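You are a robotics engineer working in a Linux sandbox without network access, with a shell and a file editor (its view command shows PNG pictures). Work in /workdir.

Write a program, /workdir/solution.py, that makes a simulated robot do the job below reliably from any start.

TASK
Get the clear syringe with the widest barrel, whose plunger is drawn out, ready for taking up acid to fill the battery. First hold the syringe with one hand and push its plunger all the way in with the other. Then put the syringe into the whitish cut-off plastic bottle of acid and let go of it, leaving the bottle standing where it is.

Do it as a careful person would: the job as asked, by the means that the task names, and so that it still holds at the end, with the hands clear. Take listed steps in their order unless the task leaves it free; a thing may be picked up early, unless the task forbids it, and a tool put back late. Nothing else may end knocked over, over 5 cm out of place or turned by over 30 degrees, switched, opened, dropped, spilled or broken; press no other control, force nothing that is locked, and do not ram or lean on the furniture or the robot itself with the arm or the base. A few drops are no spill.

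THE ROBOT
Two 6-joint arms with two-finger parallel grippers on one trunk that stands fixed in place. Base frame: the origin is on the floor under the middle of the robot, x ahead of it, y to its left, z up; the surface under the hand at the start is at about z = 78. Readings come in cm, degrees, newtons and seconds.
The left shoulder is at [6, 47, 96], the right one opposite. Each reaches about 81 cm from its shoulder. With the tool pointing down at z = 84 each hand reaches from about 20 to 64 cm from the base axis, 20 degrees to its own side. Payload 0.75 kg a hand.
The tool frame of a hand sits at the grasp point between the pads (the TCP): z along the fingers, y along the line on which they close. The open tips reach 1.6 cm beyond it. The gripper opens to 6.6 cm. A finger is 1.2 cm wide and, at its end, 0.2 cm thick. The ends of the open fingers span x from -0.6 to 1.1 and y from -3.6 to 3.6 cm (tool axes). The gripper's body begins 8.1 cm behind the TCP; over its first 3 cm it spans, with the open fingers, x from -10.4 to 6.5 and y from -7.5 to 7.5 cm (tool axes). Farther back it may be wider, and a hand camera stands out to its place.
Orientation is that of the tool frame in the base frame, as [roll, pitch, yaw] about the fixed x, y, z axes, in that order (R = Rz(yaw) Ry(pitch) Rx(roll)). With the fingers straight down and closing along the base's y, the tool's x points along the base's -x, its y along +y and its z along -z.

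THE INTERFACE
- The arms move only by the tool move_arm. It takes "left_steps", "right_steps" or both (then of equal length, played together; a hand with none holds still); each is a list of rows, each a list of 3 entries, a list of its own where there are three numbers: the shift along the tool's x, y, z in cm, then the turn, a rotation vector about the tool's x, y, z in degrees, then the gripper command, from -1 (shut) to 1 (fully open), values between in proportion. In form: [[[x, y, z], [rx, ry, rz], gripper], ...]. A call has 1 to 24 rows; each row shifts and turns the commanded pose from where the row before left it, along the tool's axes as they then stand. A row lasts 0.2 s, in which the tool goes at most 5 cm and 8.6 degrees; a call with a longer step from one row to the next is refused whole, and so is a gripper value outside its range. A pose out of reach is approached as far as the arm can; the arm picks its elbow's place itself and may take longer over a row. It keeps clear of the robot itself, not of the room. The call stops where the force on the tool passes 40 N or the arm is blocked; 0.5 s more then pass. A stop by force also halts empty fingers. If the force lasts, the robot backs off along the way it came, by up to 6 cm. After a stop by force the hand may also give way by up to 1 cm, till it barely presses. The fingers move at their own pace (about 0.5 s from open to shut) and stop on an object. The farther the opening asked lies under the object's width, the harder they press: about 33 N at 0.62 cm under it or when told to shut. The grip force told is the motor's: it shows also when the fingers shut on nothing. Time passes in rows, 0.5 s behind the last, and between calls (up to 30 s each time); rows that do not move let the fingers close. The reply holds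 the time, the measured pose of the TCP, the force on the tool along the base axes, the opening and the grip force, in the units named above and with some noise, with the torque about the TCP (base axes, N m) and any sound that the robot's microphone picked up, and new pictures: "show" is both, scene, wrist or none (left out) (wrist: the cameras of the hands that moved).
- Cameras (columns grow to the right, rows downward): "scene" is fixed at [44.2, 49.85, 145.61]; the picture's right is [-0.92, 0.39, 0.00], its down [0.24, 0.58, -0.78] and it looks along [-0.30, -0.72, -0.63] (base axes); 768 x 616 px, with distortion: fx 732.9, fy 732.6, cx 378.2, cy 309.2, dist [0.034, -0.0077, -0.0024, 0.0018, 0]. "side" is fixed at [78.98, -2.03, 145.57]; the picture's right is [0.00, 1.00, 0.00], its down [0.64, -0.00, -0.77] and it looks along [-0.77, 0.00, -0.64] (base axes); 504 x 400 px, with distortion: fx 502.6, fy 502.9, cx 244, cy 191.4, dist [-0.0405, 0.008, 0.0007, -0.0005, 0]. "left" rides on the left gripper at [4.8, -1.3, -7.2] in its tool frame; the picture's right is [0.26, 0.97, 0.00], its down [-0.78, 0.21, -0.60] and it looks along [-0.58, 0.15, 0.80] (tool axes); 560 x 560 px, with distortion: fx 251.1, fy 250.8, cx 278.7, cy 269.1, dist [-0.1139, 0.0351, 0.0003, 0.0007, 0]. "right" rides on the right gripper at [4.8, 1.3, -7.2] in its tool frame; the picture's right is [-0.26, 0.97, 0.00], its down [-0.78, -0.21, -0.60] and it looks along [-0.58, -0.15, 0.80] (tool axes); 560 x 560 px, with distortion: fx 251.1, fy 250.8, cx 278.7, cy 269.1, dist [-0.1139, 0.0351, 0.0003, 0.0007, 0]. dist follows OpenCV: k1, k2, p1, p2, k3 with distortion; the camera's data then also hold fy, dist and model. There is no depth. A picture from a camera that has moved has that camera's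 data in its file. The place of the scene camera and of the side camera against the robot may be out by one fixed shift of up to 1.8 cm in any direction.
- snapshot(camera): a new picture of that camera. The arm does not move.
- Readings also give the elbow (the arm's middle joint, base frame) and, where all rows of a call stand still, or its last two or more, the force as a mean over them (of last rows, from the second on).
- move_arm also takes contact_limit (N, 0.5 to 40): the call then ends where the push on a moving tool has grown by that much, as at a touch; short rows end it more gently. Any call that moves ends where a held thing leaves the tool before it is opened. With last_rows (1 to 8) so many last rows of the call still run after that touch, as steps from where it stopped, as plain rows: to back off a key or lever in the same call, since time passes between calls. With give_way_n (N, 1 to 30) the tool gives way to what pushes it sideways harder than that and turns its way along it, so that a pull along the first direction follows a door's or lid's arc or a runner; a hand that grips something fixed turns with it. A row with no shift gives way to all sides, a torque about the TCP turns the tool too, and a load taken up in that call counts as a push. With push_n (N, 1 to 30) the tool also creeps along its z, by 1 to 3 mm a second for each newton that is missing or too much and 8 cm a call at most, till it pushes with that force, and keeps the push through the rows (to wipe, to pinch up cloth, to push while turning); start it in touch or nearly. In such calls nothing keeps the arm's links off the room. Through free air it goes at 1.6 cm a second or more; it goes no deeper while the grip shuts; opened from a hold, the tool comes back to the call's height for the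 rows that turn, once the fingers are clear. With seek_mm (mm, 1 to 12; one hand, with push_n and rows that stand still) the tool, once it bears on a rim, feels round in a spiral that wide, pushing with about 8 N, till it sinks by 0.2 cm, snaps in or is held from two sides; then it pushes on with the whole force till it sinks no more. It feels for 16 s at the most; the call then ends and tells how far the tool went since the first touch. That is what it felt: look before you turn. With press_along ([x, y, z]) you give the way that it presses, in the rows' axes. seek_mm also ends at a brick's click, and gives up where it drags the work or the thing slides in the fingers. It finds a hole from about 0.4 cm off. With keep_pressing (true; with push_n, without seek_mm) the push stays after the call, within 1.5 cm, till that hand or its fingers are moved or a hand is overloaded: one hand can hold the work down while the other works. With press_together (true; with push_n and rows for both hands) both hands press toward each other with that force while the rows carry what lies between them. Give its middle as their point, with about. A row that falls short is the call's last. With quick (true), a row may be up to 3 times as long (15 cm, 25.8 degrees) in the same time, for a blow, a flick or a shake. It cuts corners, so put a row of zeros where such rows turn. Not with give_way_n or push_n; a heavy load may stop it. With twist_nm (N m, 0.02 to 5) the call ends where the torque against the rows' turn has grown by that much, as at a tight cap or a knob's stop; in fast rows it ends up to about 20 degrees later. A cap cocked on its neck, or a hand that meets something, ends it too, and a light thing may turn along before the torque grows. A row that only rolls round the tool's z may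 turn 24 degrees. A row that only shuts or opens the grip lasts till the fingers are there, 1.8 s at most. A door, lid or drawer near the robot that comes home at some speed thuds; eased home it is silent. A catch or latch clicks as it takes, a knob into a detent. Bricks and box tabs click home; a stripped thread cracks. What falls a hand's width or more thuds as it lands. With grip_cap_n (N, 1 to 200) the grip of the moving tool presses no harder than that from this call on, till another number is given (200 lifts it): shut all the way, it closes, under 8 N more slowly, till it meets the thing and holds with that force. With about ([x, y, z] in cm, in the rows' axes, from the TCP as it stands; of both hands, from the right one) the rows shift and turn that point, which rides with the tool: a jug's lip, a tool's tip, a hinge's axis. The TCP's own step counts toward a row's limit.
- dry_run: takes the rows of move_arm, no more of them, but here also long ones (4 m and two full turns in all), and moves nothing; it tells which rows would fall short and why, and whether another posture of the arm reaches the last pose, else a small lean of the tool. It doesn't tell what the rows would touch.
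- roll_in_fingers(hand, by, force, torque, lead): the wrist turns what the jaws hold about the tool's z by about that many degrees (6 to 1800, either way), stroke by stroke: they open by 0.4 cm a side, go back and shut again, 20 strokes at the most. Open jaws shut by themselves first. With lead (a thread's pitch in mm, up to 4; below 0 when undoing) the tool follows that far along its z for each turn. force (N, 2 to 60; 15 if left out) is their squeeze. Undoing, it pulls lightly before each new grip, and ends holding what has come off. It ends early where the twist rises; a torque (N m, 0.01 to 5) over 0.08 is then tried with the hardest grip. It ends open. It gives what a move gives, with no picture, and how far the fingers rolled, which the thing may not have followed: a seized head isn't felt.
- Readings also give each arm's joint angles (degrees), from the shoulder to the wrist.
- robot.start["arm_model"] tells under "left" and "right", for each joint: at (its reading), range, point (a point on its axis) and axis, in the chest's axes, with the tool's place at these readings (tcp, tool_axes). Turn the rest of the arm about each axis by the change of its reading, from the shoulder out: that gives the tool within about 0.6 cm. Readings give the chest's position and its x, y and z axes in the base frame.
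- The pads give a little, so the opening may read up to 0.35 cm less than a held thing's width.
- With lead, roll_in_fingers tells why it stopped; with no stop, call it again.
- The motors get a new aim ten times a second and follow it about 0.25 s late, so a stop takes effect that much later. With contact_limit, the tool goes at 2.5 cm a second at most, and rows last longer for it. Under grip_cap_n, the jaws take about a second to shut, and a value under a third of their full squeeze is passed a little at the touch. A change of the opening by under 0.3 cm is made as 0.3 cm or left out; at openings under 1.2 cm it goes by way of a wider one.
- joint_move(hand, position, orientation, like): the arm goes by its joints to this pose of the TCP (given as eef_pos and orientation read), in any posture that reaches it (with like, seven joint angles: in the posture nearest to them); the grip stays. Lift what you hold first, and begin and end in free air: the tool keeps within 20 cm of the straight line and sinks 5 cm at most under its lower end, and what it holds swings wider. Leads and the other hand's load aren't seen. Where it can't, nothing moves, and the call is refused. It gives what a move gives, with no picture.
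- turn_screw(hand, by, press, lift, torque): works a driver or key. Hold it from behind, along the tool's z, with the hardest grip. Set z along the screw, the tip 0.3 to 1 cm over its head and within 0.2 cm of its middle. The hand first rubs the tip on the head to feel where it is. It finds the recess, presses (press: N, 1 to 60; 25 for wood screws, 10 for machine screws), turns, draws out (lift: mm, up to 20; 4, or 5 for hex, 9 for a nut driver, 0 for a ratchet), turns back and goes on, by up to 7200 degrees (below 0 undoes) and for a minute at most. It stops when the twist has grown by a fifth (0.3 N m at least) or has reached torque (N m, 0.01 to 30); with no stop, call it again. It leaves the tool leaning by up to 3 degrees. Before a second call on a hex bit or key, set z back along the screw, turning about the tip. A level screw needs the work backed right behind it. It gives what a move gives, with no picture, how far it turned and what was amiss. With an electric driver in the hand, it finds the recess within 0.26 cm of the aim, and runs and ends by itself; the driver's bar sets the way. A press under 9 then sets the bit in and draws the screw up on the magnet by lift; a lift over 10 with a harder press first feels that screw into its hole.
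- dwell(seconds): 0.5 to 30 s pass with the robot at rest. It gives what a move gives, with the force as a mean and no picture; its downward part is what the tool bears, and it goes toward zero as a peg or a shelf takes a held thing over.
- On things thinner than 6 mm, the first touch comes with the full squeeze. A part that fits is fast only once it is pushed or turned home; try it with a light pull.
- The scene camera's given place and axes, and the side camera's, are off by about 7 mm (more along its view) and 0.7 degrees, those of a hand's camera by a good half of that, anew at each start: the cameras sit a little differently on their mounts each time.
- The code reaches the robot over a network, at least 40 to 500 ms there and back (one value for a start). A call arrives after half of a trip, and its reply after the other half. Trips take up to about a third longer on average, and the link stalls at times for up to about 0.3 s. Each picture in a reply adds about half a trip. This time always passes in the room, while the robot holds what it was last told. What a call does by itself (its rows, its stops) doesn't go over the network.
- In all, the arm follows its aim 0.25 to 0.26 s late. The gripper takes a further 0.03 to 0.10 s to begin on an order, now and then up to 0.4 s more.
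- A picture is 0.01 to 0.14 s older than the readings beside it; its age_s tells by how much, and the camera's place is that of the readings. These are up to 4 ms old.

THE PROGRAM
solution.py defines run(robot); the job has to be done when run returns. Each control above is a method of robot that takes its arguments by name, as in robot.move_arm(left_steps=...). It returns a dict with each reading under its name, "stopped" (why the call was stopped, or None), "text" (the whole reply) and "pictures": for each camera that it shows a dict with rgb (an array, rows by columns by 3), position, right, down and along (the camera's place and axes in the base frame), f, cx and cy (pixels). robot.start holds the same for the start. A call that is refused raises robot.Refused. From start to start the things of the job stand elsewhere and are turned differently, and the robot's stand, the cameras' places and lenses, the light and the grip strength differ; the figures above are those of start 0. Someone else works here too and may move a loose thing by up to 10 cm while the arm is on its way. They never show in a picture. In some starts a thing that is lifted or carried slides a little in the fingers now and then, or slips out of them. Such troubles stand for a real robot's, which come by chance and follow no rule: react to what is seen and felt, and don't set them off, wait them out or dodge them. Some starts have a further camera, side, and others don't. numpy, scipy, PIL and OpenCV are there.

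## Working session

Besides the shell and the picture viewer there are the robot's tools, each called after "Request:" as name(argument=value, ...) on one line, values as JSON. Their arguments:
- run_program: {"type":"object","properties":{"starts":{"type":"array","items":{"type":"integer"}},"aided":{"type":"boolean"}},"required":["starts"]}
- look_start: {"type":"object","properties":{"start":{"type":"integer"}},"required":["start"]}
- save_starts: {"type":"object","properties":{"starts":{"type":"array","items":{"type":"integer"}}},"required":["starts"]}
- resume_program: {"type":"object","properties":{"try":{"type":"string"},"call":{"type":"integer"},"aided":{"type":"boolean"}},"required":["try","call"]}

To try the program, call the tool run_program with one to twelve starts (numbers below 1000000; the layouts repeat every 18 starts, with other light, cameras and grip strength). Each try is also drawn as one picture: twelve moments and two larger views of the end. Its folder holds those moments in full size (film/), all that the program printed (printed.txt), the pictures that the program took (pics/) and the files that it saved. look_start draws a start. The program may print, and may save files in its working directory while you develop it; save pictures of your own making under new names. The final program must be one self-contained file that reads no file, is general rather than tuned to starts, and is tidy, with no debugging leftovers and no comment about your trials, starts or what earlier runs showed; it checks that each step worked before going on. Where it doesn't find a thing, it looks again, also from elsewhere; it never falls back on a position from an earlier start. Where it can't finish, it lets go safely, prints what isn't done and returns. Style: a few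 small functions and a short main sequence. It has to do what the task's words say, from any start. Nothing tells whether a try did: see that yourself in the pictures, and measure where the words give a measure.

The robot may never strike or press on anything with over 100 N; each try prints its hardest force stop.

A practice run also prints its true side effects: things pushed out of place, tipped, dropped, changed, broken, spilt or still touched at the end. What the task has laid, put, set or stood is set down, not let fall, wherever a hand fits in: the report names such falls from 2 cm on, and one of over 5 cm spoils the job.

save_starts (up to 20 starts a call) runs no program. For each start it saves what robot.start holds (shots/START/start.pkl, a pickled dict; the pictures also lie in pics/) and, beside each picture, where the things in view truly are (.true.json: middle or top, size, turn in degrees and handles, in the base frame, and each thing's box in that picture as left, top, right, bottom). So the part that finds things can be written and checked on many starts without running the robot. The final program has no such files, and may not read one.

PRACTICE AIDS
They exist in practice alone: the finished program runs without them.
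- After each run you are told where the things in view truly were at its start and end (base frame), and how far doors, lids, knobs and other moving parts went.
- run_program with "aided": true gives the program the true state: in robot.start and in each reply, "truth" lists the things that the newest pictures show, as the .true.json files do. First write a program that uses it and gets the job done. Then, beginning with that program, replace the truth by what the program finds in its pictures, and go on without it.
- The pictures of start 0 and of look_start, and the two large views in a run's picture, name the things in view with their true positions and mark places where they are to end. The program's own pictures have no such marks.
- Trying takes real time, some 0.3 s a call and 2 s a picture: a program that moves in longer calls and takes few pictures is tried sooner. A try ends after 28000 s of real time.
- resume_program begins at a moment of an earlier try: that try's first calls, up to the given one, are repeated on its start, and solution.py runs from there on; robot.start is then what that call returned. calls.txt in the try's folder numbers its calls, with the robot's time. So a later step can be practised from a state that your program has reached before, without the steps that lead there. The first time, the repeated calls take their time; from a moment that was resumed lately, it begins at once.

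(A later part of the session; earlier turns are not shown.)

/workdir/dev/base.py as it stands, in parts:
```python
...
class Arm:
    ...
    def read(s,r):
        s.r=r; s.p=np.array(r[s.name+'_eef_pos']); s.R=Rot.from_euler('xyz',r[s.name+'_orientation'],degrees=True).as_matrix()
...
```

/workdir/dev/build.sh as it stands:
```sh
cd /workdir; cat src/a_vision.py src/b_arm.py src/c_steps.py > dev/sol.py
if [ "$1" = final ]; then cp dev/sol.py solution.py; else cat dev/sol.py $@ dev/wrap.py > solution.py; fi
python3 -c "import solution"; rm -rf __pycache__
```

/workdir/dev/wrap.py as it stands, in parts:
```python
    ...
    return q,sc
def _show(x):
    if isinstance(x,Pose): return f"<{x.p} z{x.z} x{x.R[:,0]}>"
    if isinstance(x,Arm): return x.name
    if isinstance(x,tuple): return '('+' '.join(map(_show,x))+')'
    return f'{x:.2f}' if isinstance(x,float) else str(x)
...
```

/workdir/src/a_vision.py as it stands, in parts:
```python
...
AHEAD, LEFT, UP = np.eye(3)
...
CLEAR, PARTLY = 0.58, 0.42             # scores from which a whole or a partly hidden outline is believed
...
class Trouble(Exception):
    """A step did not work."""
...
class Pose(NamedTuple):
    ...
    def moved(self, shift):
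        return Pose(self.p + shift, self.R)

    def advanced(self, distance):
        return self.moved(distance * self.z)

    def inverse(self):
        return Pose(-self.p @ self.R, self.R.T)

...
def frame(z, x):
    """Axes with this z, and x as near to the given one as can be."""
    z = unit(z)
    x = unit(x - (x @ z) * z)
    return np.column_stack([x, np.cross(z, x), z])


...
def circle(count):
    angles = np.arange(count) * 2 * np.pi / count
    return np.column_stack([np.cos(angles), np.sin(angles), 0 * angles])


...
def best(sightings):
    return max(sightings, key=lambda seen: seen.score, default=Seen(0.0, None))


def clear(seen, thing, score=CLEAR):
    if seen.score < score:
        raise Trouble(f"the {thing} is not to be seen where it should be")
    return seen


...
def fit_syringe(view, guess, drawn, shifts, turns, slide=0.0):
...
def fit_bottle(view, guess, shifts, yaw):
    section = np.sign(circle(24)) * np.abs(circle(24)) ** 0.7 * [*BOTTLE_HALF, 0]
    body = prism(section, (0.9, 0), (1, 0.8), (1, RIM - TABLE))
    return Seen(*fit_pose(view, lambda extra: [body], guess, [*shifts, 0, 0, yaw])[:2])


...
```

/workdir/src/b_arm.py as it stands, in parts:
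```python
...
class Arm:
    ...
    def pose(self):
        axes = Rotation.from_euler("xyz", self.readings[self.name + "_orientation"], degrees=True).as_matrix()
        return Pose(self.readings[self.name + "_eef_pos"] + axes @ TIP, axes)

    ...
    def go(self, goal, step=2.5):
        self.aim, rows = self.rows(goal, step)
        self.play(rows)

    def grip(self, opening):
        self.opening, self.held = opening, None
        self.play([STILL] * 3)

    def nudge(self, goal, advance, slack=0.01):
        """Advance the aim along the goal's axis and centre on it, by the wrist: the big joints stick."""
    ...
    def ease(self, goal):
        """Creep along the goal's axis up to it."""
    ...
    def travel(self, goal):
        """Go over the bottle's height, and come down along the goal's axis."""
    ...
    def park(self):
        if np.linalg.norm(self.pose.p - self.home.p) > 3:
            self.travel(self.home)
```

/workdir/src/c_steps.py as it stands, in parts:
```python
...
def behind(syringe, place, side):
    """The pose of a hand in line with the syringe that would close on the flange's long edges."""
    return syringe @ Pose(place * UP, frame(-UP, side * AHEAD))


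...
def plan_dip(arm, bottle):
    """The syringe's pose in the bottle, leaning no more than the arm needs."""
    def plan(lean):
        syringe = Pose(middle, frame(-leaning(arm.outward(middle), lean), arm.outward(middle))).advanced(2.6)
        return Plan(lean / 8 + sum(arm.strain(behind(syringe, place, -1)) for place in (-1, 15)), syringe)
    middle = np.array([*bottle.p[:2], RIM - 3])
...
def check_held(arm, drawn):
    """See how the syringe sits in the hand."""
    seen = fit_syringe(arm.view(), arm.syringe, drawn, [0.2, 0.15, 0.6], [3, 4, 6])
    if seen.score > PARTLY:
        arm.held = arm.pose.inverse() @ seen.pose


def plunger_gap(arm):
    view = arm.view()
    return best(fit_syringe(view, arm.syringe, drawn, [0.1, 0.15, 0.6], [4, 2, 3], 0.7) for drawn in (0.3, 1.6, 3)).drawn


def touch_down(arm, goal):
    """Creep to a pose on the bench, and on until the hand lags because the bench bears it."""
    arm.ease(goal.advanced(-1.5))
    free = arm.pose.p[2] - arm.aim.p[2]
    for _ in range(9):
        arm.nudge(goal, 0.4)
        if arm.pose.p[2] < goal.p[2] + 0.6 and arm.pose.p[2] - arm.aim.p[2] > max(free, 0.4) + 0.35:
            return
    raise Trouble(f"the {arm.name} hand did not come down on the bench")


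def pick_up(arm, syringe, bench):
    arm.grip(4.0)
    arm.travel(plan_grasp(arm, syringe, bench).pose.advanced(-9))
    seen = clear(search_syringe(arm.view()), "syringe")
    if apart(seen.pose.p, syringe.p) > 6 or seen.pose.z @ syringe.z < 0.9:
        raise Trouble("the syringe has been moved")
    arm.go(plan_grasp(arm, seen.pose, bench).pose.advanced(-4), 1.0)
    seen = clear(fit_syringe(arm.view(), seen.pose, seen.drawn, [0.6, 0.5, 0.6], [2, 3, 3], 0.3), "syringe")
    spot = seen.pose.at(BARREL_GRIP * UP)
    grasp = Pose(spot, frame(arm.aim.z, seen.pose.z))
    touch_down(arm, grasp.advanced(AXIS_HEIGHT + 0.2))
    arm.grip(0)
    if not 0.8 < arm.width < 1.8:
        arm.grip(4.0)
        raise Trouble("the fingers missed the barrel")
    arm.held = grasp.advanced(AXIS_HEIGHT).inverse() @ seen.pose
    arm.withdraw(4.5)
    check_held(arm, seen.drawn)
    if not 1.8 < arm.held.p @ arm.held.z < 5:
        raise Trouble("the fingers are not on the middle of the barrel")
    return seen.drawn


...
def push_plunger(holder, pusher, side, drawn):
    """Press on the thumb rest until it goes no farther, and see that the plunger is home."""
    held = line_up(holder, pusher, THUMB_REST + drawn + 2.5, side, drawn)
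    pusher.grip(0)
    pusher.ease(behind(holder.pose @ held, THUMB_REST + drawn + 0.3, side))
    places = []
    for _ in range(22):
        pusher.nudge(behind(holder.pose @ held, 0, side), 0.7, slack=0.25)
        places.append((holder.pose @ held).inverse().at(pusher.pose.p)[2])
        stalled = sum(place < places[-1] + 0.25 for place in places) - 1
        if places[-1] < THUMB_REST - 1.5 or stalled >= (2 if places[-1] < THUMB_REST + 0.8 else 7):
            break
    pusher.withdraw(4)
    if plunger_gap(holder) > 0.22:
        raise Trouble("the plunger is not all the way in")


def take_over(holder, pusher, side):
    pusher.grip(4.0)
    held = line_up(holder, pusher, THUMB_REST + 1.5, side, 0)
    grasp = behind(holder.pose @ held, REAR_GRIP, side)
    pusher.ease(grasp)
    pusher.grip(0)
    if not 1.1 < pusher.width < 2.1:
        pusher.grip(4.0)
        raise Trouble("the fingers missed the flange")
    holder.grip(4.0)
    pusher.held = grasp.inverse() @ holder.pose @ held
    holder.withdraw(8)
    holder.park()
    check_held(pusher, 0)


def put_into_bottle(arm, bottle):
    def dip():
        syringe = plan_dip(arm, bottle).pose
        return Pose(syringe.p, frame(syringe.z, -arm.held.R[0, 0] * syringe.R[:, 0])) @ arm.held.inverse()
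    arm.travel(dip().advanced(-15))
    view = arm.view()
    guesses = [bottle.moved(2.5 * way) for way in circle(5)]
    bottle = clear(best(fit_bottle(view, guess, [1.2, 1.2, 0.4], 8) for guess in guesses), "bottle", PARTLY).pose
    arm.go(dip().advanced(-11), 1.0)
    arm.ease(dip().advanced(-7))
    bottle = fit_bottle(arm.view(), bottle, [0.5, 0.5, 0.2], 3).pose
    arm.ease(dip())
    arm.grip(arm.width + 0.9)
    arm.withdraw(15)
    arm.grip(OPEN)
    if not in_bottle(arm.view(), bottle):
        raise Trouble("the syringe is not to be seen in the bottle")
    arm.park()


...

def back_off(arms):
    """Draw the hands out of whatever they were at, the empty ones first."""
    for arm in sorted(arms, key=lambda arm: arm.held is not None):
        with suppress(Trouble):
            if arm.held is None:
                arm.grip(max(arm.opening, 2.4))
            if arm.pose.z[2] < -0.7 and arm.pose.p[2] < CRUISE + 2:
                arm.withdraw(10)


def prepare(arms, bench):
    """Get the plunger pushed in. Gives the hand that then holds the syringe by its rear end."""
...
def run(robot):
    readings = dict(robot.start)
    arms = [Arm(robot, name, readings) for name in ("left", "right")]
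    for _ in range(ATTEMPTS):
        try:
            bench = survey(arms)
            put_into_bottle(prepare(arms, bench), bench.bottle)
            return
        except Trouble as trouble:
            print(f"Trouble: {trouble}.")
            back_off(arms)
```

View /workdir/dev/a.png

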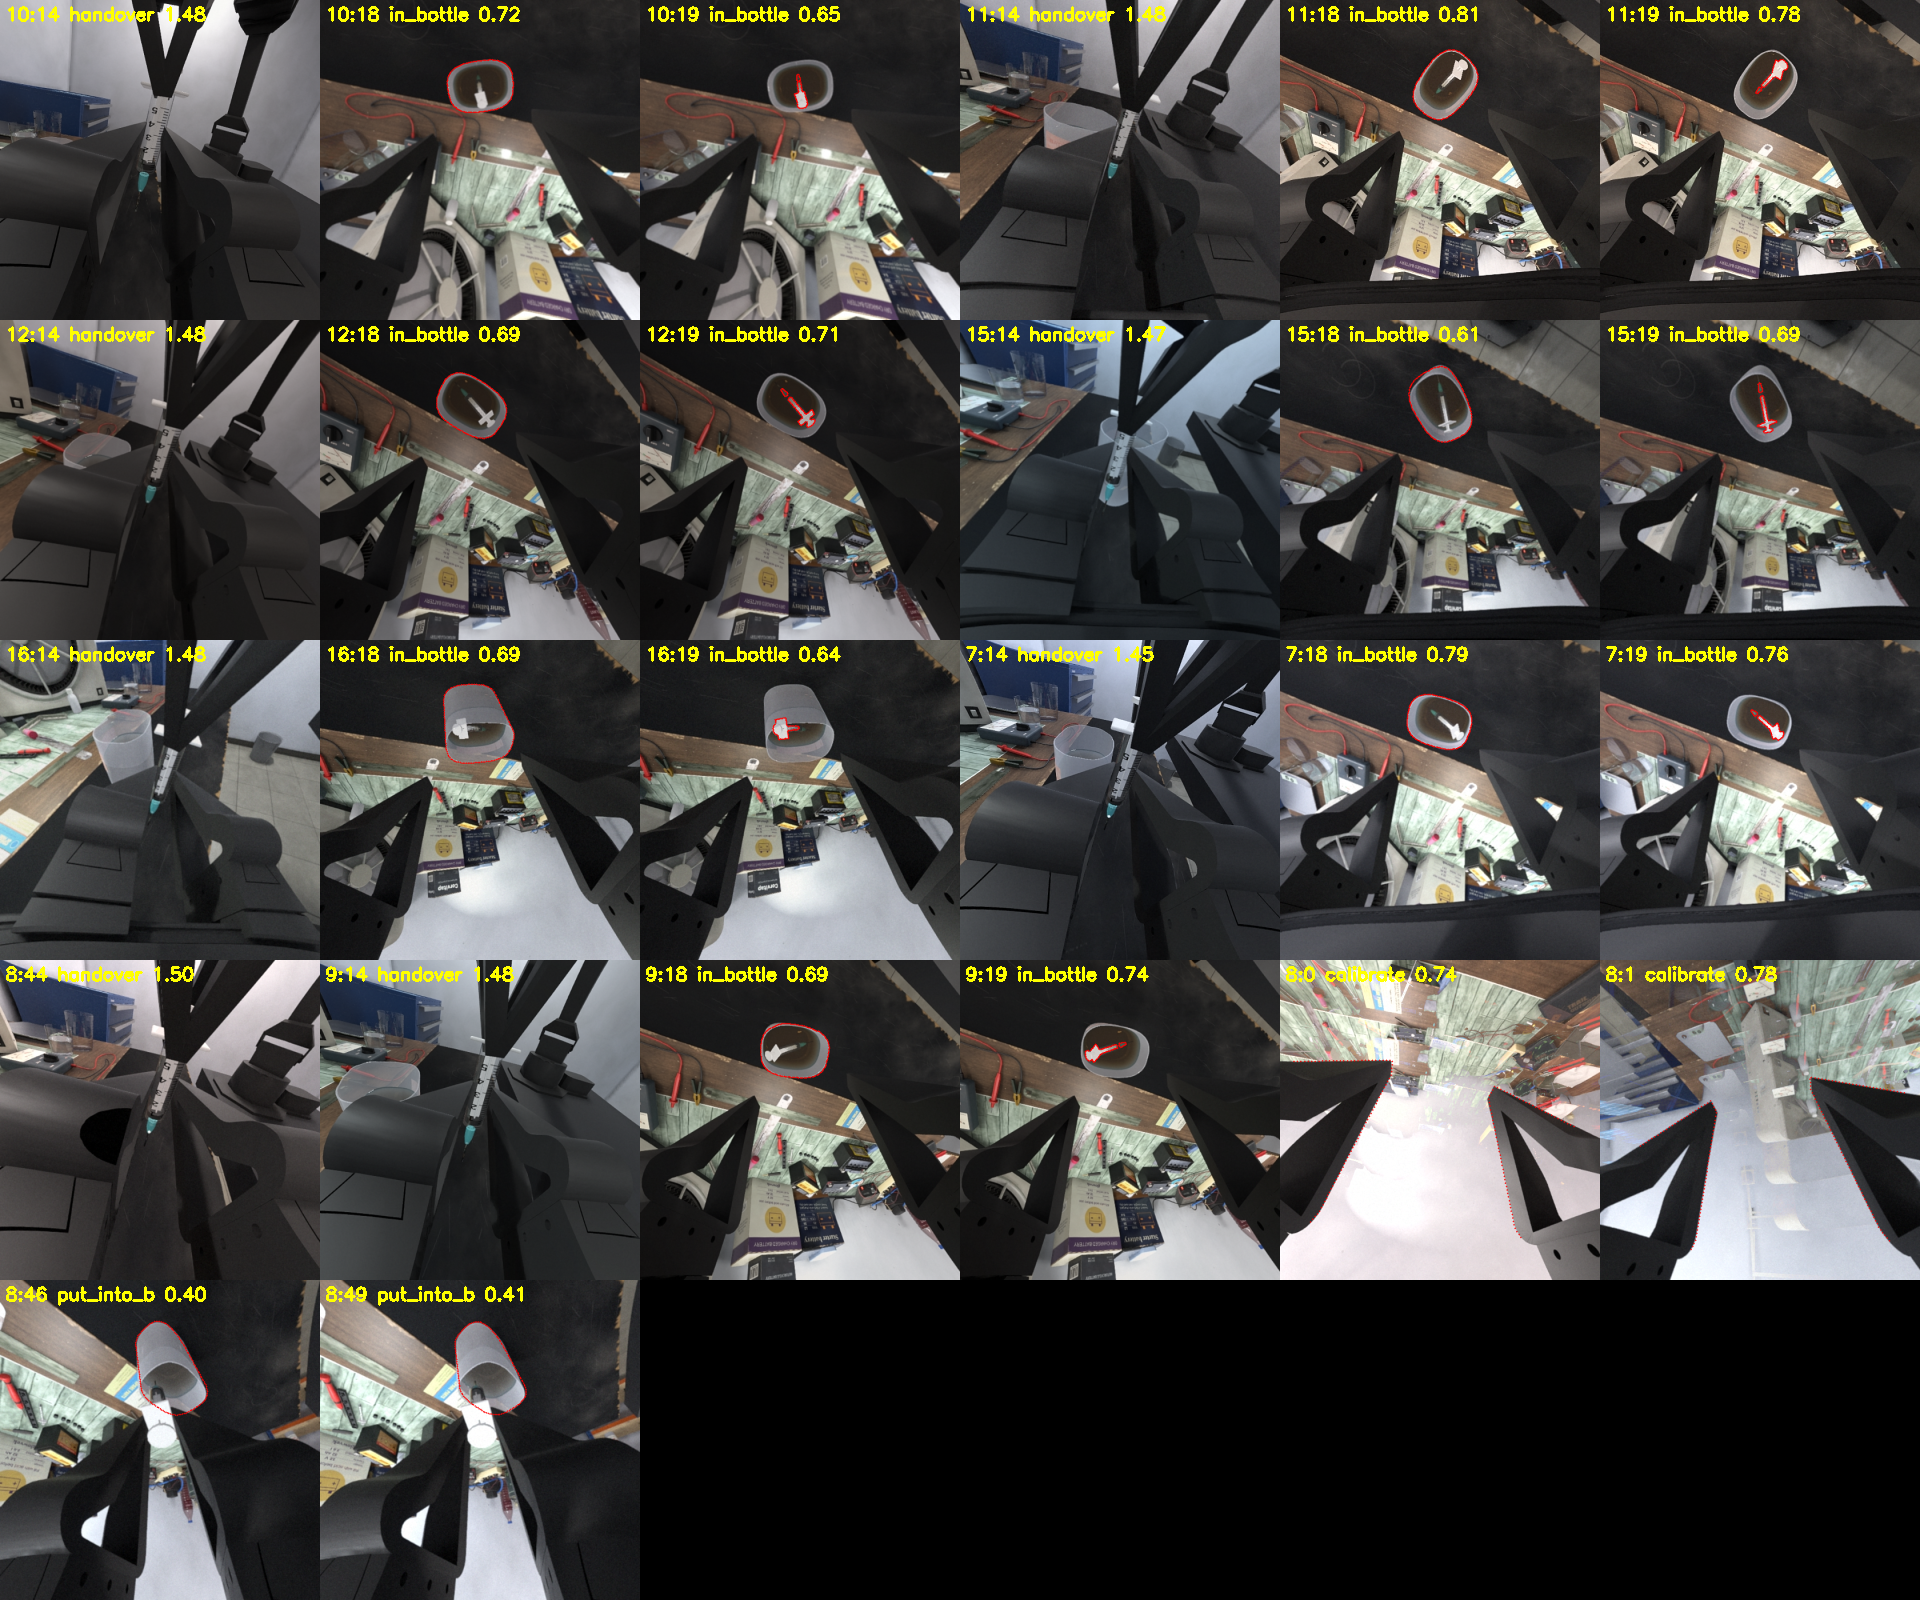

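View /workdir/runs/009_start8/film.png

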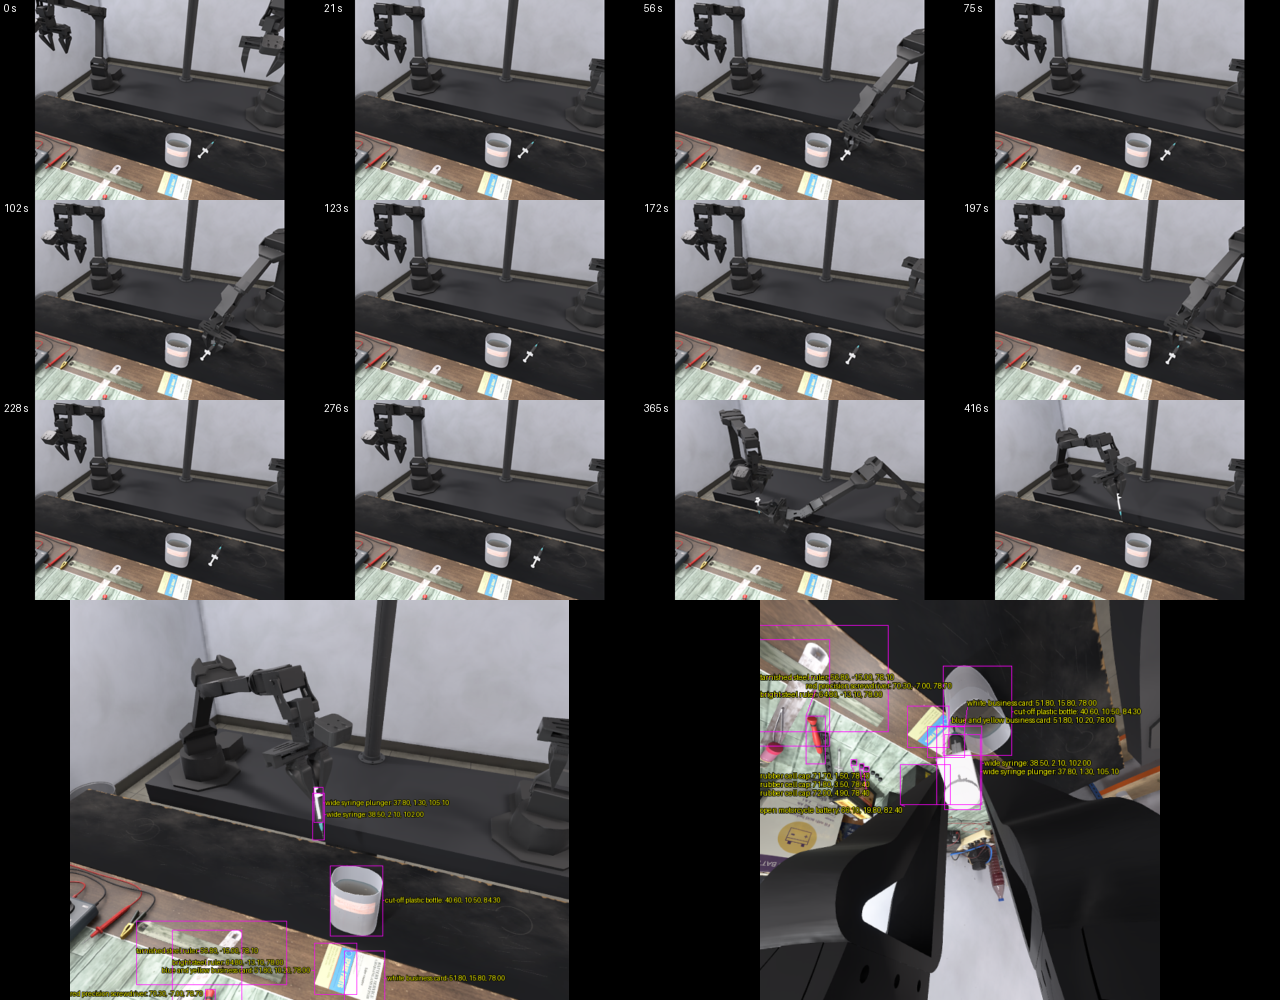

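```bash
cd /workdir && sed -n '38,64p' runs/009_start8/trace.txt | cut -c1-220 | sed 's/prepare>pick_up>//'; for d in runs/00[89]*; do grep -B2 -m1 -E 'pick_up>grip L.*w 1\.' $d/trace.txt | sed -E 's/.* L (\[[^]]*\] lag \[[^]]*\]).*(Fz [^ ]* w [^ ]*).*/\1 \2/' | tr '\n' '|'; echo; done; grep -A40 'put_into_bottle>travel' runs/009_start16/trace.txt | cut -c1-200 | sed 's/put_into_bottle>//' | head -28
```

```text
24 t38.0 travel L [28.91 22.26 87.66] lag [ 0.15 -0.05  0.66] z [ 0.01 -0.   -1.  ] Fz 7.2 w 4.0 q [  48    4  119    0   57 -156] 
25 t39.1 view L [28.9  22.25 87.56] lag [ 0.14 -0.06  0.56] z [ 0.01 -0.   -1.  ] Fz 7.7 w 4.0 q [  48    4  119    0   56 -156] 
26    pic left  SYR [27.6, 23.0, 78.7] ax [0.92, -0.4, 0.02] now 3.5 BOT [40.6, 10.5, 84.3] -90.0
      = clear (0.75 <[32.18 21.74 79.1 ] z[ 0.93 -0.38  0.02] x[0.38 0.93 0.02]> 3.49) [fit 6] 0.0s  score 0.75 
      = plan_grasp (0.00 <[29.41 22.87 78.  ] z[ 0.  0. -1.] x[ 0.93 -0.38  0.  ]>) [fit 6] 0.0s  score 0.75 
27 t42.7 prepare>pick_up L [29.69 22.54 82.64] lag [ 0.29 -0.33  0.64] z [ 0.01 -0.   -1.  ] Fz 5.9 w 4.0 q [  46   11  122    0   47 -156] 
28 t43.8 view L [29.69 22.54 82.62] lag [ 0.29 -0.33  0.62] z [ 0.01 -0.   -1.  ] Fz 6.9 w 4.0 q [  46   11  122    0   47 -156] 
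29    pic left  SYR [27.6, 23.0, 78.7] ax [0.92, -0.4, 0.02] now 3.5 BOT [40.6, 10.5, 84.3] -90.0
      = clear (0.69 <[32.01 21.48 79.05] z[ 0.92 -0.38  0.03] x[0.38 0.93 0.02]> 3.47) [fit 7] 0.0s  score 0.69 
30 t46.2 touch_down>ease>nudge L [29.43 22.67 81.06] lag [ 0.38 -0.26  0.62] z [-0. -0. -1.] Fz 6.1 w 4.0 q [  46   13  122    0   45 -156]  GAP [-0.16  0.12  1.55]
31 t47.7 touch_down>ease>nudge L [29.27 22.62 80.07] lag [ 0.37 -0.28  0.62] z [-0.01 -0.   -1.  ] Fz 6.2 w 4.0 q [  46   14  123    1   43 -156]  GAP [-0.04  0.01  0.56]
32 t49.0 touch_down>ease>nudge L [29.17 22.59 79.47] lag [ 0.3  -0.3   0.58] z [-0.01 -0.01 -1.  ] Fz 6.9 w 4.0 q [  46   15  123    1   42 -157]  GAP [ 0.05 -0.05 -0.04]
33 t50.1 touch_down>nudge L [29.18 22.64 79.02] lag [ 0.26 -0.28  0.53] z [-0.01 -0.   -1.  ] Fz 5.8 w 4.0 q [  46   16  123    1   41 -157]  GAP [ 0.06 -0.    1.01]
34 t51.1 touch_down>nudge L [29.19 22.61 78.55] lag [ 0.24 -0.29  0.46] z [-0.02 -0.   -1.  ] Fz 5.4 w 4.0 q [  46   17  123    1   41 -157]  GAP [ 0.03 -0.02  0.54]
35 t52.2 touch_down>nudge L [29.25 22.57 78.18] lag [ 0.27 -0.34  0.49] z [-0.01 -0.   -1.  ] Fz 5.7 w 4.0 q [  46   17  123    1   40 -157]  GAP [-0.03 -0.04  0.17]
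36 t53.3 touch_down>nudge L [29.34 22.55 78.01] lag [ 0.38 -0.4   0.72] z [-0.01 -0.   -1.  ] Fz 12.5 w 4.01 q [  46   18  123    1   40 -156]  GAP [-0.13 -0.03 -0.  ]
37 t54.4 touch_down>nudge L [29.35 22.53 77.99] lag [ 0.47 -0.47  1.1 ] z [-0.01 -0.   -1.  ] Fz 25.2 w 4.05 q [  46   18  123    1   39 -156]  GAP [-0.14 -0.04 -0.02]
38 t55.6 grip L [29.75 23.26 77.98] lag [0.87 0.26 1.09] z [-0.01  0.   -1.  ] Fz 2.2 w 1.17 q [  45   17  124    0   40 -156] stopped in row 1 (left hand): the force on the tool passed its limit at 49 N 
PRINT Trouble: the left arm was stopped: stopped in row 1 (left hand): the force on the tool passed its limit at 49 N (the readings are from after the stop); the commanded pose is now the measured one.
39 t57.2 back_off>grip L [29.74 23.27 78.  ] lag [-0.01  0.01  0.02] z [-0.01  0.01 -1.  ] Fz -1.1 w 2.43 q [  45   17  124    0   40 -156] 
40 t60.3 back_off>withdraw L [29.56 23.57 86.95] lag [-0.25  0.38 -1.04] z [-0.02  0.03 -1.  ] Fz -9.4 w 2.45 q [  45    6  118    0   58 -156] 
41 t61.8 back_off>grip (l moved [-0.02  0.02  0.09]) R [ 28.29 -41.82 109.91] lag [ 0.29  0.16 -0.1 ] z [-0. -0. -1.] Fz 2.7 w 6.6 q [ 13 -23 102   0 101  13] 
42 t64.4 survey>park>travel L [ 29.94  23.18 105.3 ] lag [ 0.13 -0.01 -1.  ] z [-0.02  0.03 -1.  ] Fz -9.5 w 2.45 q [  45   -3   92    0   93 -156] 
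43 t70.3 survey>park>travel L [ 28.51  39.88 109.47] lag [ 0.51 -2.14 -0.54] z [-0.01  0.   -1.  ] Fz 6.5 w 2.45 q [ 18 -22 102   0 100  -7] 
44 t71.9 survey>park>travel L [ 28.39  41.93 109.85] lag [ 0.39 -0.09 -0.16] z [-0. -0. -1.] Fz 7.3 w 2.45 q [ 12 -23 102   0 101  12] 
45    pic scene  SYR [28.2, 23.8, 78.7] ax [0.93, -0.37, 0.02] now 3.5 BOT [40.6, 10.5, 84.3] -90.0
46    pic side  SYR [28.2, 23.8, 78.7] ax [0.93, -0.37, 0.02] now 3.5 BOT [40.6, 10.5, 84.3] -90.0
[25.87  6.47 77.8 ] lag [ 0.23 -0.33  0.73] Fz 6.3 w 3.99|[25.88  6.42 77.79] lag [ 0.24 -0.33  1.12] Fz 14.4 w 3.9|[25.99  6.1  77.76] lag [ 0.35 -0.65  1.09] Fz 9.4 w 1.17|
[38.58  1.39 77.98] lag [-0.01  0.06  0.78] Fz 6.1 w 3.98|[38.6   1.38 77.97] lag [-0.02  0.14  1.17] Fz 11.6 w 3.92|[38.87  1.3  77.93] lag [0.25 0.06 1.13] Fz 11.0 w 1.18|
[35.75 -2.99 78.15] lag [0.23 0.17 0.99] Fz 7.7 w 4.0|[35.79 -3.02 78.16] lag [0.33 0.21 1.4 ] Fz 10.6 w 3.98|[35.82 -3.15 78.14] lag [0.36 0.08 1.38] Fz 10.5 w 1.21|
[42.22 12.82 78.09] lag [ 0.33 -0.19  0.79] Fz 6.2 w 4.0|[42.25 12.81 78.06] lag [ 0.35 -0.19  1.16] Fz 10.7 w 3.97|[42.4  12.77 78.04] lag [ 0.5  -0.23  1.14] Fz 8.5 w 1.18|
[44.32  4.39 78.33] lag [ 0.2  -0.08  0.85] Fz 6.8 w 4.03|[44.32  4.36 78.33] lag [ 0.22 -0.09  1.25] Fz 10.5 w 4.05|[44.38  4.47 78.18] lag [0.28 0.01 1.11] Fz 9.9 w 1.21|
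[24.52 -6.59 78.38] lag [ 0.23 -0.34  0.85] Fz 5.8 w 4.0|[24.52 -6.59 78.35] lag [ 0.29 -0.48  1.23] Fz 7.4 w 4.0|[24.23 -6.54 78.15] lag [-0.   -0.43  1.03] Fz 8.1 w 1.21|
[47.63 -0.61 78.38] lag [-0.2  -0.09  0.63] Fz 5.3 w 4.0|[47.78 -0.81 78.36] lag [-0.13 -0.28  1.01] Fz 11.4 w 4.0|[47.76 -1.04 78.19] lag [-0.14 -0.51  0.84] Fz 5.6 w 1.19|
[ 30.01 -11.24  78.56] lag [0.16 0.1  0.44] Fz 10.5 w 4.07|[ 30.02 -11.25  78.53] lag [ 0.23 -0.11  0.88] Fz 11.4 w 4.07|[ 29.94 -11.14  78.18] lag [0.15 0.   0.52] Fz 10.4 w 1.22|
[25.31  2.03 77.89] lag [ 0.16 -0.43  1.08] Fz 9.5 w 4.0|[25.34  2.   77.88] lag [ 0.17 -0.44  1.47] Fz 14.9 w 3.96|[25.76  1.96 77.79] lag [ 0.6  -0.49  1.38] Fz 10.7 w 1.18|
[39.62 10.03 78.02] lag [ 0.14 -0.08  0.87] Fz 9.4 w 4.0|[39.62 10.03 78.01] lag [ 0.16 -0.03  1.26] Fz 15.1 w 4.0|[40.33 10.53 77.95] lag [0.87 0.47 1.2 ] Fz 14.1 w 1.19|
[51.73  8.88 78.2 ] lag [-0.15  0.04  0.97] Fz 15.4 w 4.06|[51.84  8.8  78.22] lag [-0.1  -0.05  1.39] Fz 16.5 w 4.06|[52.13  8.94 78.02] lag [0.2  0.09 1.18] Fz 11.8 w 1.21|
[41.37  4.26 77.95] lag [ 0.32 -0.34  1.01] Fz 11.0 w 3.96|[41.37  4.25 77.95] lag [ 0.39 -0.4   1.41] Fz 13.5 w 3.96|[41.71  4.38 77.86] lag [ 0.73 -0.27  1.32] Fz 7.8 w 1.17|
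[29.34 22.55 78.01] lag [ 0.38 -0.4   0.72] Fz 12.5 w 4.01|[29.35 22.53 77.99] lag [ 0.47 -0.47  1.1 ] Fz 25.2 w 4.05|[29.75 23.26 77.98] lag [0.87 0.26 1.09] Fz 2.2 w 1.17|
[37.88  4.29 78.06] lag [0.05 0.12 1.11] Fz 14.4 w 4.12|[38.01  4.15 78.06] lag [0.16 0.07 1.51] Fz 16.3 w 4.15|[38.1   3.77 78.03] lag [ 0.26 -0.31  1.48] Fz 15.3 w 1.19|
90 t122.1 travel R [ 50.05  -3.6  105.9 ] lag [ 0.09  0.08 -0.4 ] z [ 0.36  0.29 -0.89] Fz -11.9 w 1.48 q [46 40 31 -3 82 31] 
91 t124.0 travel R [ 55.54 -16.04 104.51] lag [ 0.25  0.22 -1.79] z [ 0.32  0.27 -0.91] Fz 9.4 w 1.48 q [31 30 50  4 76 -3] 
92 t125.1 travel R [ 55.43 -16.27 100.28] lag [ 0.14 -0.   -1.87] z [ 0.32  0.27 -0.91] Fz 5.2 w 1.48 q [30 28 61  4 67 -4] 
93 t126.0 view R [ 55.42 -16.28 100.27] lag [ 0.13 -0.01 -1.88] z [ 0.32  0.27 -0.91] Fz 5.5 w 1.48 q [30 28 61  4 66 -4] 
94    pic right  SYR [56.0, -16.0, 96.3] ax [-0.18, -0.18, 0.97] now -0.0 BOT [60.3, -11.7, 84.3] -73.0
      = clear (0.60 <[ 60.51 -11.45  78.59] z[0. 0. 1.] x[-0.31  0.95  0.  ]> 0.00) [fit 16] 0.0s  score 0.60 
95 t128.6 put_into_bottle R [ 56.22 -14.92  99.15] lag [ 0.04 -0.07  0.57] z [ 0.35  0.29 -0.89] Fz 5.5 w 1.48 q [31 30 61  4 62 -4] 
96 t130.3 ease>nudge R [ 56.79 -14.44  96.63] lag [-0.01 -0.17  0.16] z [ 0.34  0.28 -0.9 ] Fz -5.5 w 1.48 q [31 33 61  4 60 -5]  GAP [-0.21  0.09  1.94]
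97 t131.6 ease>nudge R [ 57.08 -14.17  95.76] lag [-0.14 -0.32  0.11] z [ 0.34  0.28 -0.9 ] Fz -1.8 w 1.48 q [31 34 61  4 60 -5]  GAP [-0.25  0.06  0.98]
98 t132.7 ease>nudge R [ 57.56 -13.77  94.89] lag [-0.11 -0.33  0.02] z [ 0.34  0.29 -0.89] Fz -3.5 w 1.48 q [31 35 60  5 58 -5]  GAP [-0.08  0.04 -0.09]
99 t133.7 view R [ 57.57 -13.77  94.89] lag [-0.11 -0.33  0.02] z [ 0.34  0.29 -0.89] Fz -3.1 w 1.48 q [31 35 60  5 58 -5] 
100    pic right  SYR [58.2, -13.4, 90.9] ax [-0.21, -0.2, 0.96] now -0.0 BOT [60.3, -11.7, 84.3] -73.0
101 t136.3 ease>nudge R [ 58.6  -12.63  91.86] lag [-0.26 -0.23  0.06] z [ 0.34  0.29 -0.89] Fz -2.1 w 1.48 q [32 40 58  5 56 -5]  GAP [-0.05 -0.14  3.5 ]
102 t137.8 ease>nudge R [ 59.39 -12.13  90.35] lag [-0.17 -0.15  0.1 ] z [ 0.34  0.29 -0.89] Fz -0.6 w 1.48 q [32 42 56  5 55 -5]  GAP [ 0.11 -0.05  1.73]
103 t139.2 ease>nudge R [ 59.71 -11.93  89.4 ] lag [-0.16 -0.16  0.08] z [ 0.34  0.29 -0.89] Fz 1.6 w 1.48 q [32 44 55  5 54 -4]  GAP [0.02 0.   0.72]
104 t140.4 ease>nudge R [ 59.96 -11.72  88.77] lag [-0.16 -0.15  0.09] z [ 0.34  0.29 -0.89] Fz 0.1 w 1.48 q [32 45 54  4 54 -4]  GAP [ 0.02 -0.01  0.01]
105 t141.7 grip R [ 59.92 -11.64  88.74] lag [-0.19 -0.08  0.06] z [ 0.34  0.29 -0.89] Fz -0.7 w 2.38 q [32 45 54  5 54 -5] 
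106 t145.6 withdraw R [ 54.9  -15.85 100.34] lag [ 0.12  0.21 -1.78] z [ 0.32  0.29 -0.9 ] Fz 1.4 w 2.38 q [31 27 63  5 65 -5] 
107 t147.1 grip R [ 54.89 -15.88 100.41] lag [ 0.11  0.18 -1.71] z [ 0.32  0.29 -0.9 ] Fz 3.3 w 6.59 q [31 27 63  5 65 -5] 
108 t148.0 view R [ 54.89 -15.88 100.41] lag [ 0.11  0.18 -1.71] z [ 0.32  0.29 -0.9 ] Fz 2.8 w 6.59 q [31 27 63  5 65 -5] 
109    pic right  SYR [60.3, -11.2, 85.2] ax [-0.2, -0.71, 0.68] now -0.0 BOT [59.9, -11.7, 84.3] -71.0
      = in_bottle True [fit 19] 1.5s  score 0.64 
110 t150.9 park>travel R [ 54.7  -16.13 105.  ] lag [-0.08 -0.08 -1.3 ] z [ 0.32  0.29 -0.9 ] Fz -8.1 w 6.59 q [30 27 54  5 73 -5] 
111 t154.6 park>travel R [ 28.41 -41.84 109.68] lag [ 0.41  0.15 -0.3 ] z [-0.01  0.02 -1.  ] Fz 6.4 w 6.59 q [ 12 -23 103   1 100  12] 
```

```bash
cd /workdir && python3 - <<'E'
s=open('src/c_steps.py').read()
a=s.index('def touch_down'); b=s.index('def pick_up')
s=s[:a]+'''def touch_down(arm, goal):
    """Creep to a pose on the bench until the hand lags because the bench bears it, then take the load off."""
    arm.ease(goal.advanced(-1.2))
    free = max(arm.pose.p[2] - arm.aim.p[2], 0.4)
    for _ in range(11):
        height = arm.pose.p[2]
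        arm.nudge(goal, 0.3)
        lag = arm.pose.p[2] - arm.aim.p[2]
        if height - 0.1 < arm.pose.p[2] < goal.p[2] + 0.7 and lag > free + 0.25:
            return arm.go(arm.aim.moved(lag * UP))
    raise Trouble(f"the {arm.name} hand did not come down on the bench")


'''+s[b:]
s=s.replace('''def pick_up(arm, syringe, bench):
    arm.grip(4.0)''','''def pick_up(arm, syringe, bench):
    arm.grip(3.0)''')
s=s.replace("for place in (-1, 15)), syringe)","for place in (-1, 13)), syringe)")
a=s.index('def put_into_bottle'); b=s.index('def back_off')
s=s[:a]+'''def look_at_bottle(arm, bottle):
    """Bring the hand over the bottle. Gives its view, and the bottle's pose in that view."""
    arm.travel(behind(plan_dip(arm, bottle).pose, 17, -1))
    view = arm.view()
    seen = best(fit_bottle(view, bottle.moved(2.5 * way), [1.2, 1.2, 0.4], 8) for way in circle(5))
    return view, clear(seen, "bottle", PARTLY).pose


def put_into_bottle(arm, bottle):
    def dip():
        syringe = plan_dip(arm, bottle).pose
        return Pose(syringe.p, frame(syringe.z, -arm.held.R[0, 0] * syringe.R[:, 0])) @ arm.held.inverse()
    bottle = look_at_bottle(arm, bottle)[1]
    check_held(arm, 0)
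    arm.go(dip().advanced(-13), 1.0)
    for distance in (7, 0):
        bottle = fit_bottle(arm.view(), bottle, [0.5, 0.5, 0.2], 3).pose
        arm.ease(dip().advanced(-distance))
    arm.grip(arm.width + 0.9)
    arm.go(arm.pose.moved(5 * UP), 1.0)


def in_bottle(arm, bottle):
    """Whether the syringe is seen afloat in the bottle, leaning whichever way."""
    view, bottle = look_at_bottle(arm, bottle)
    guesses = (Pose(bottle.p + 7.3 * UP, frame(way + UP, np.cross(UP, way))).advanced(4.4) for way in circle(10))
    return best(fit_syringe(view, guess, 0, [0.6, 0.6, 0.4], [8, 8, 40]) for guess in guesses).score > 0


'''+s[b:]
s=s.replace("    holder.park()\n    check_held(pusher, 0)\n","    holder.park()\n")
s=s.replace('''            put_into_bottle(prepare(arms, bench), bench.bottle)
''','''            arm = prepare(arms, bench)
            put_into_bottle(arm, bench.bottle)
            in_bottle(arm, bench.bottle)
            arm.park()
''')
s=s.replace("plunger_gap(holder) > 0.22","plunger_gap(holder) > 0.3")
open('src/c_steps.py','w').write(s)
s=open('dev/wrap.py').read()
s=s.replace("def _show(x):",'''_fp=fit_pose
def fit_pose(view,parts,guess,spread):
    r=_fp(view,parts,guess,spread)
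    if r[0]>=_FITS[-1]['score']: _FITS[-1].update(guess=tuple(guess),pose=tuple(r[1]))
    return r
def _show(x):''')
open('dev/wrap.py','w').write(s)
E
cat > dev/hook.py <<'E'

_pp=push_plunger
def push_plunger(h,*a):
    def before(): plunger_gap(h)
    before(); return _pp(h,*a)
_sv=survey
def survey(arms):
    b=_sv(arms)
    def empty(): in_bottle(arms[1],b.bottle); arms[1].park()
    if arms[0].robot.n<25: arms[1].grip(2.4); empty()
    return b
E
sh dev/build.sh dev/hook.py
```

```text
(no output)
```

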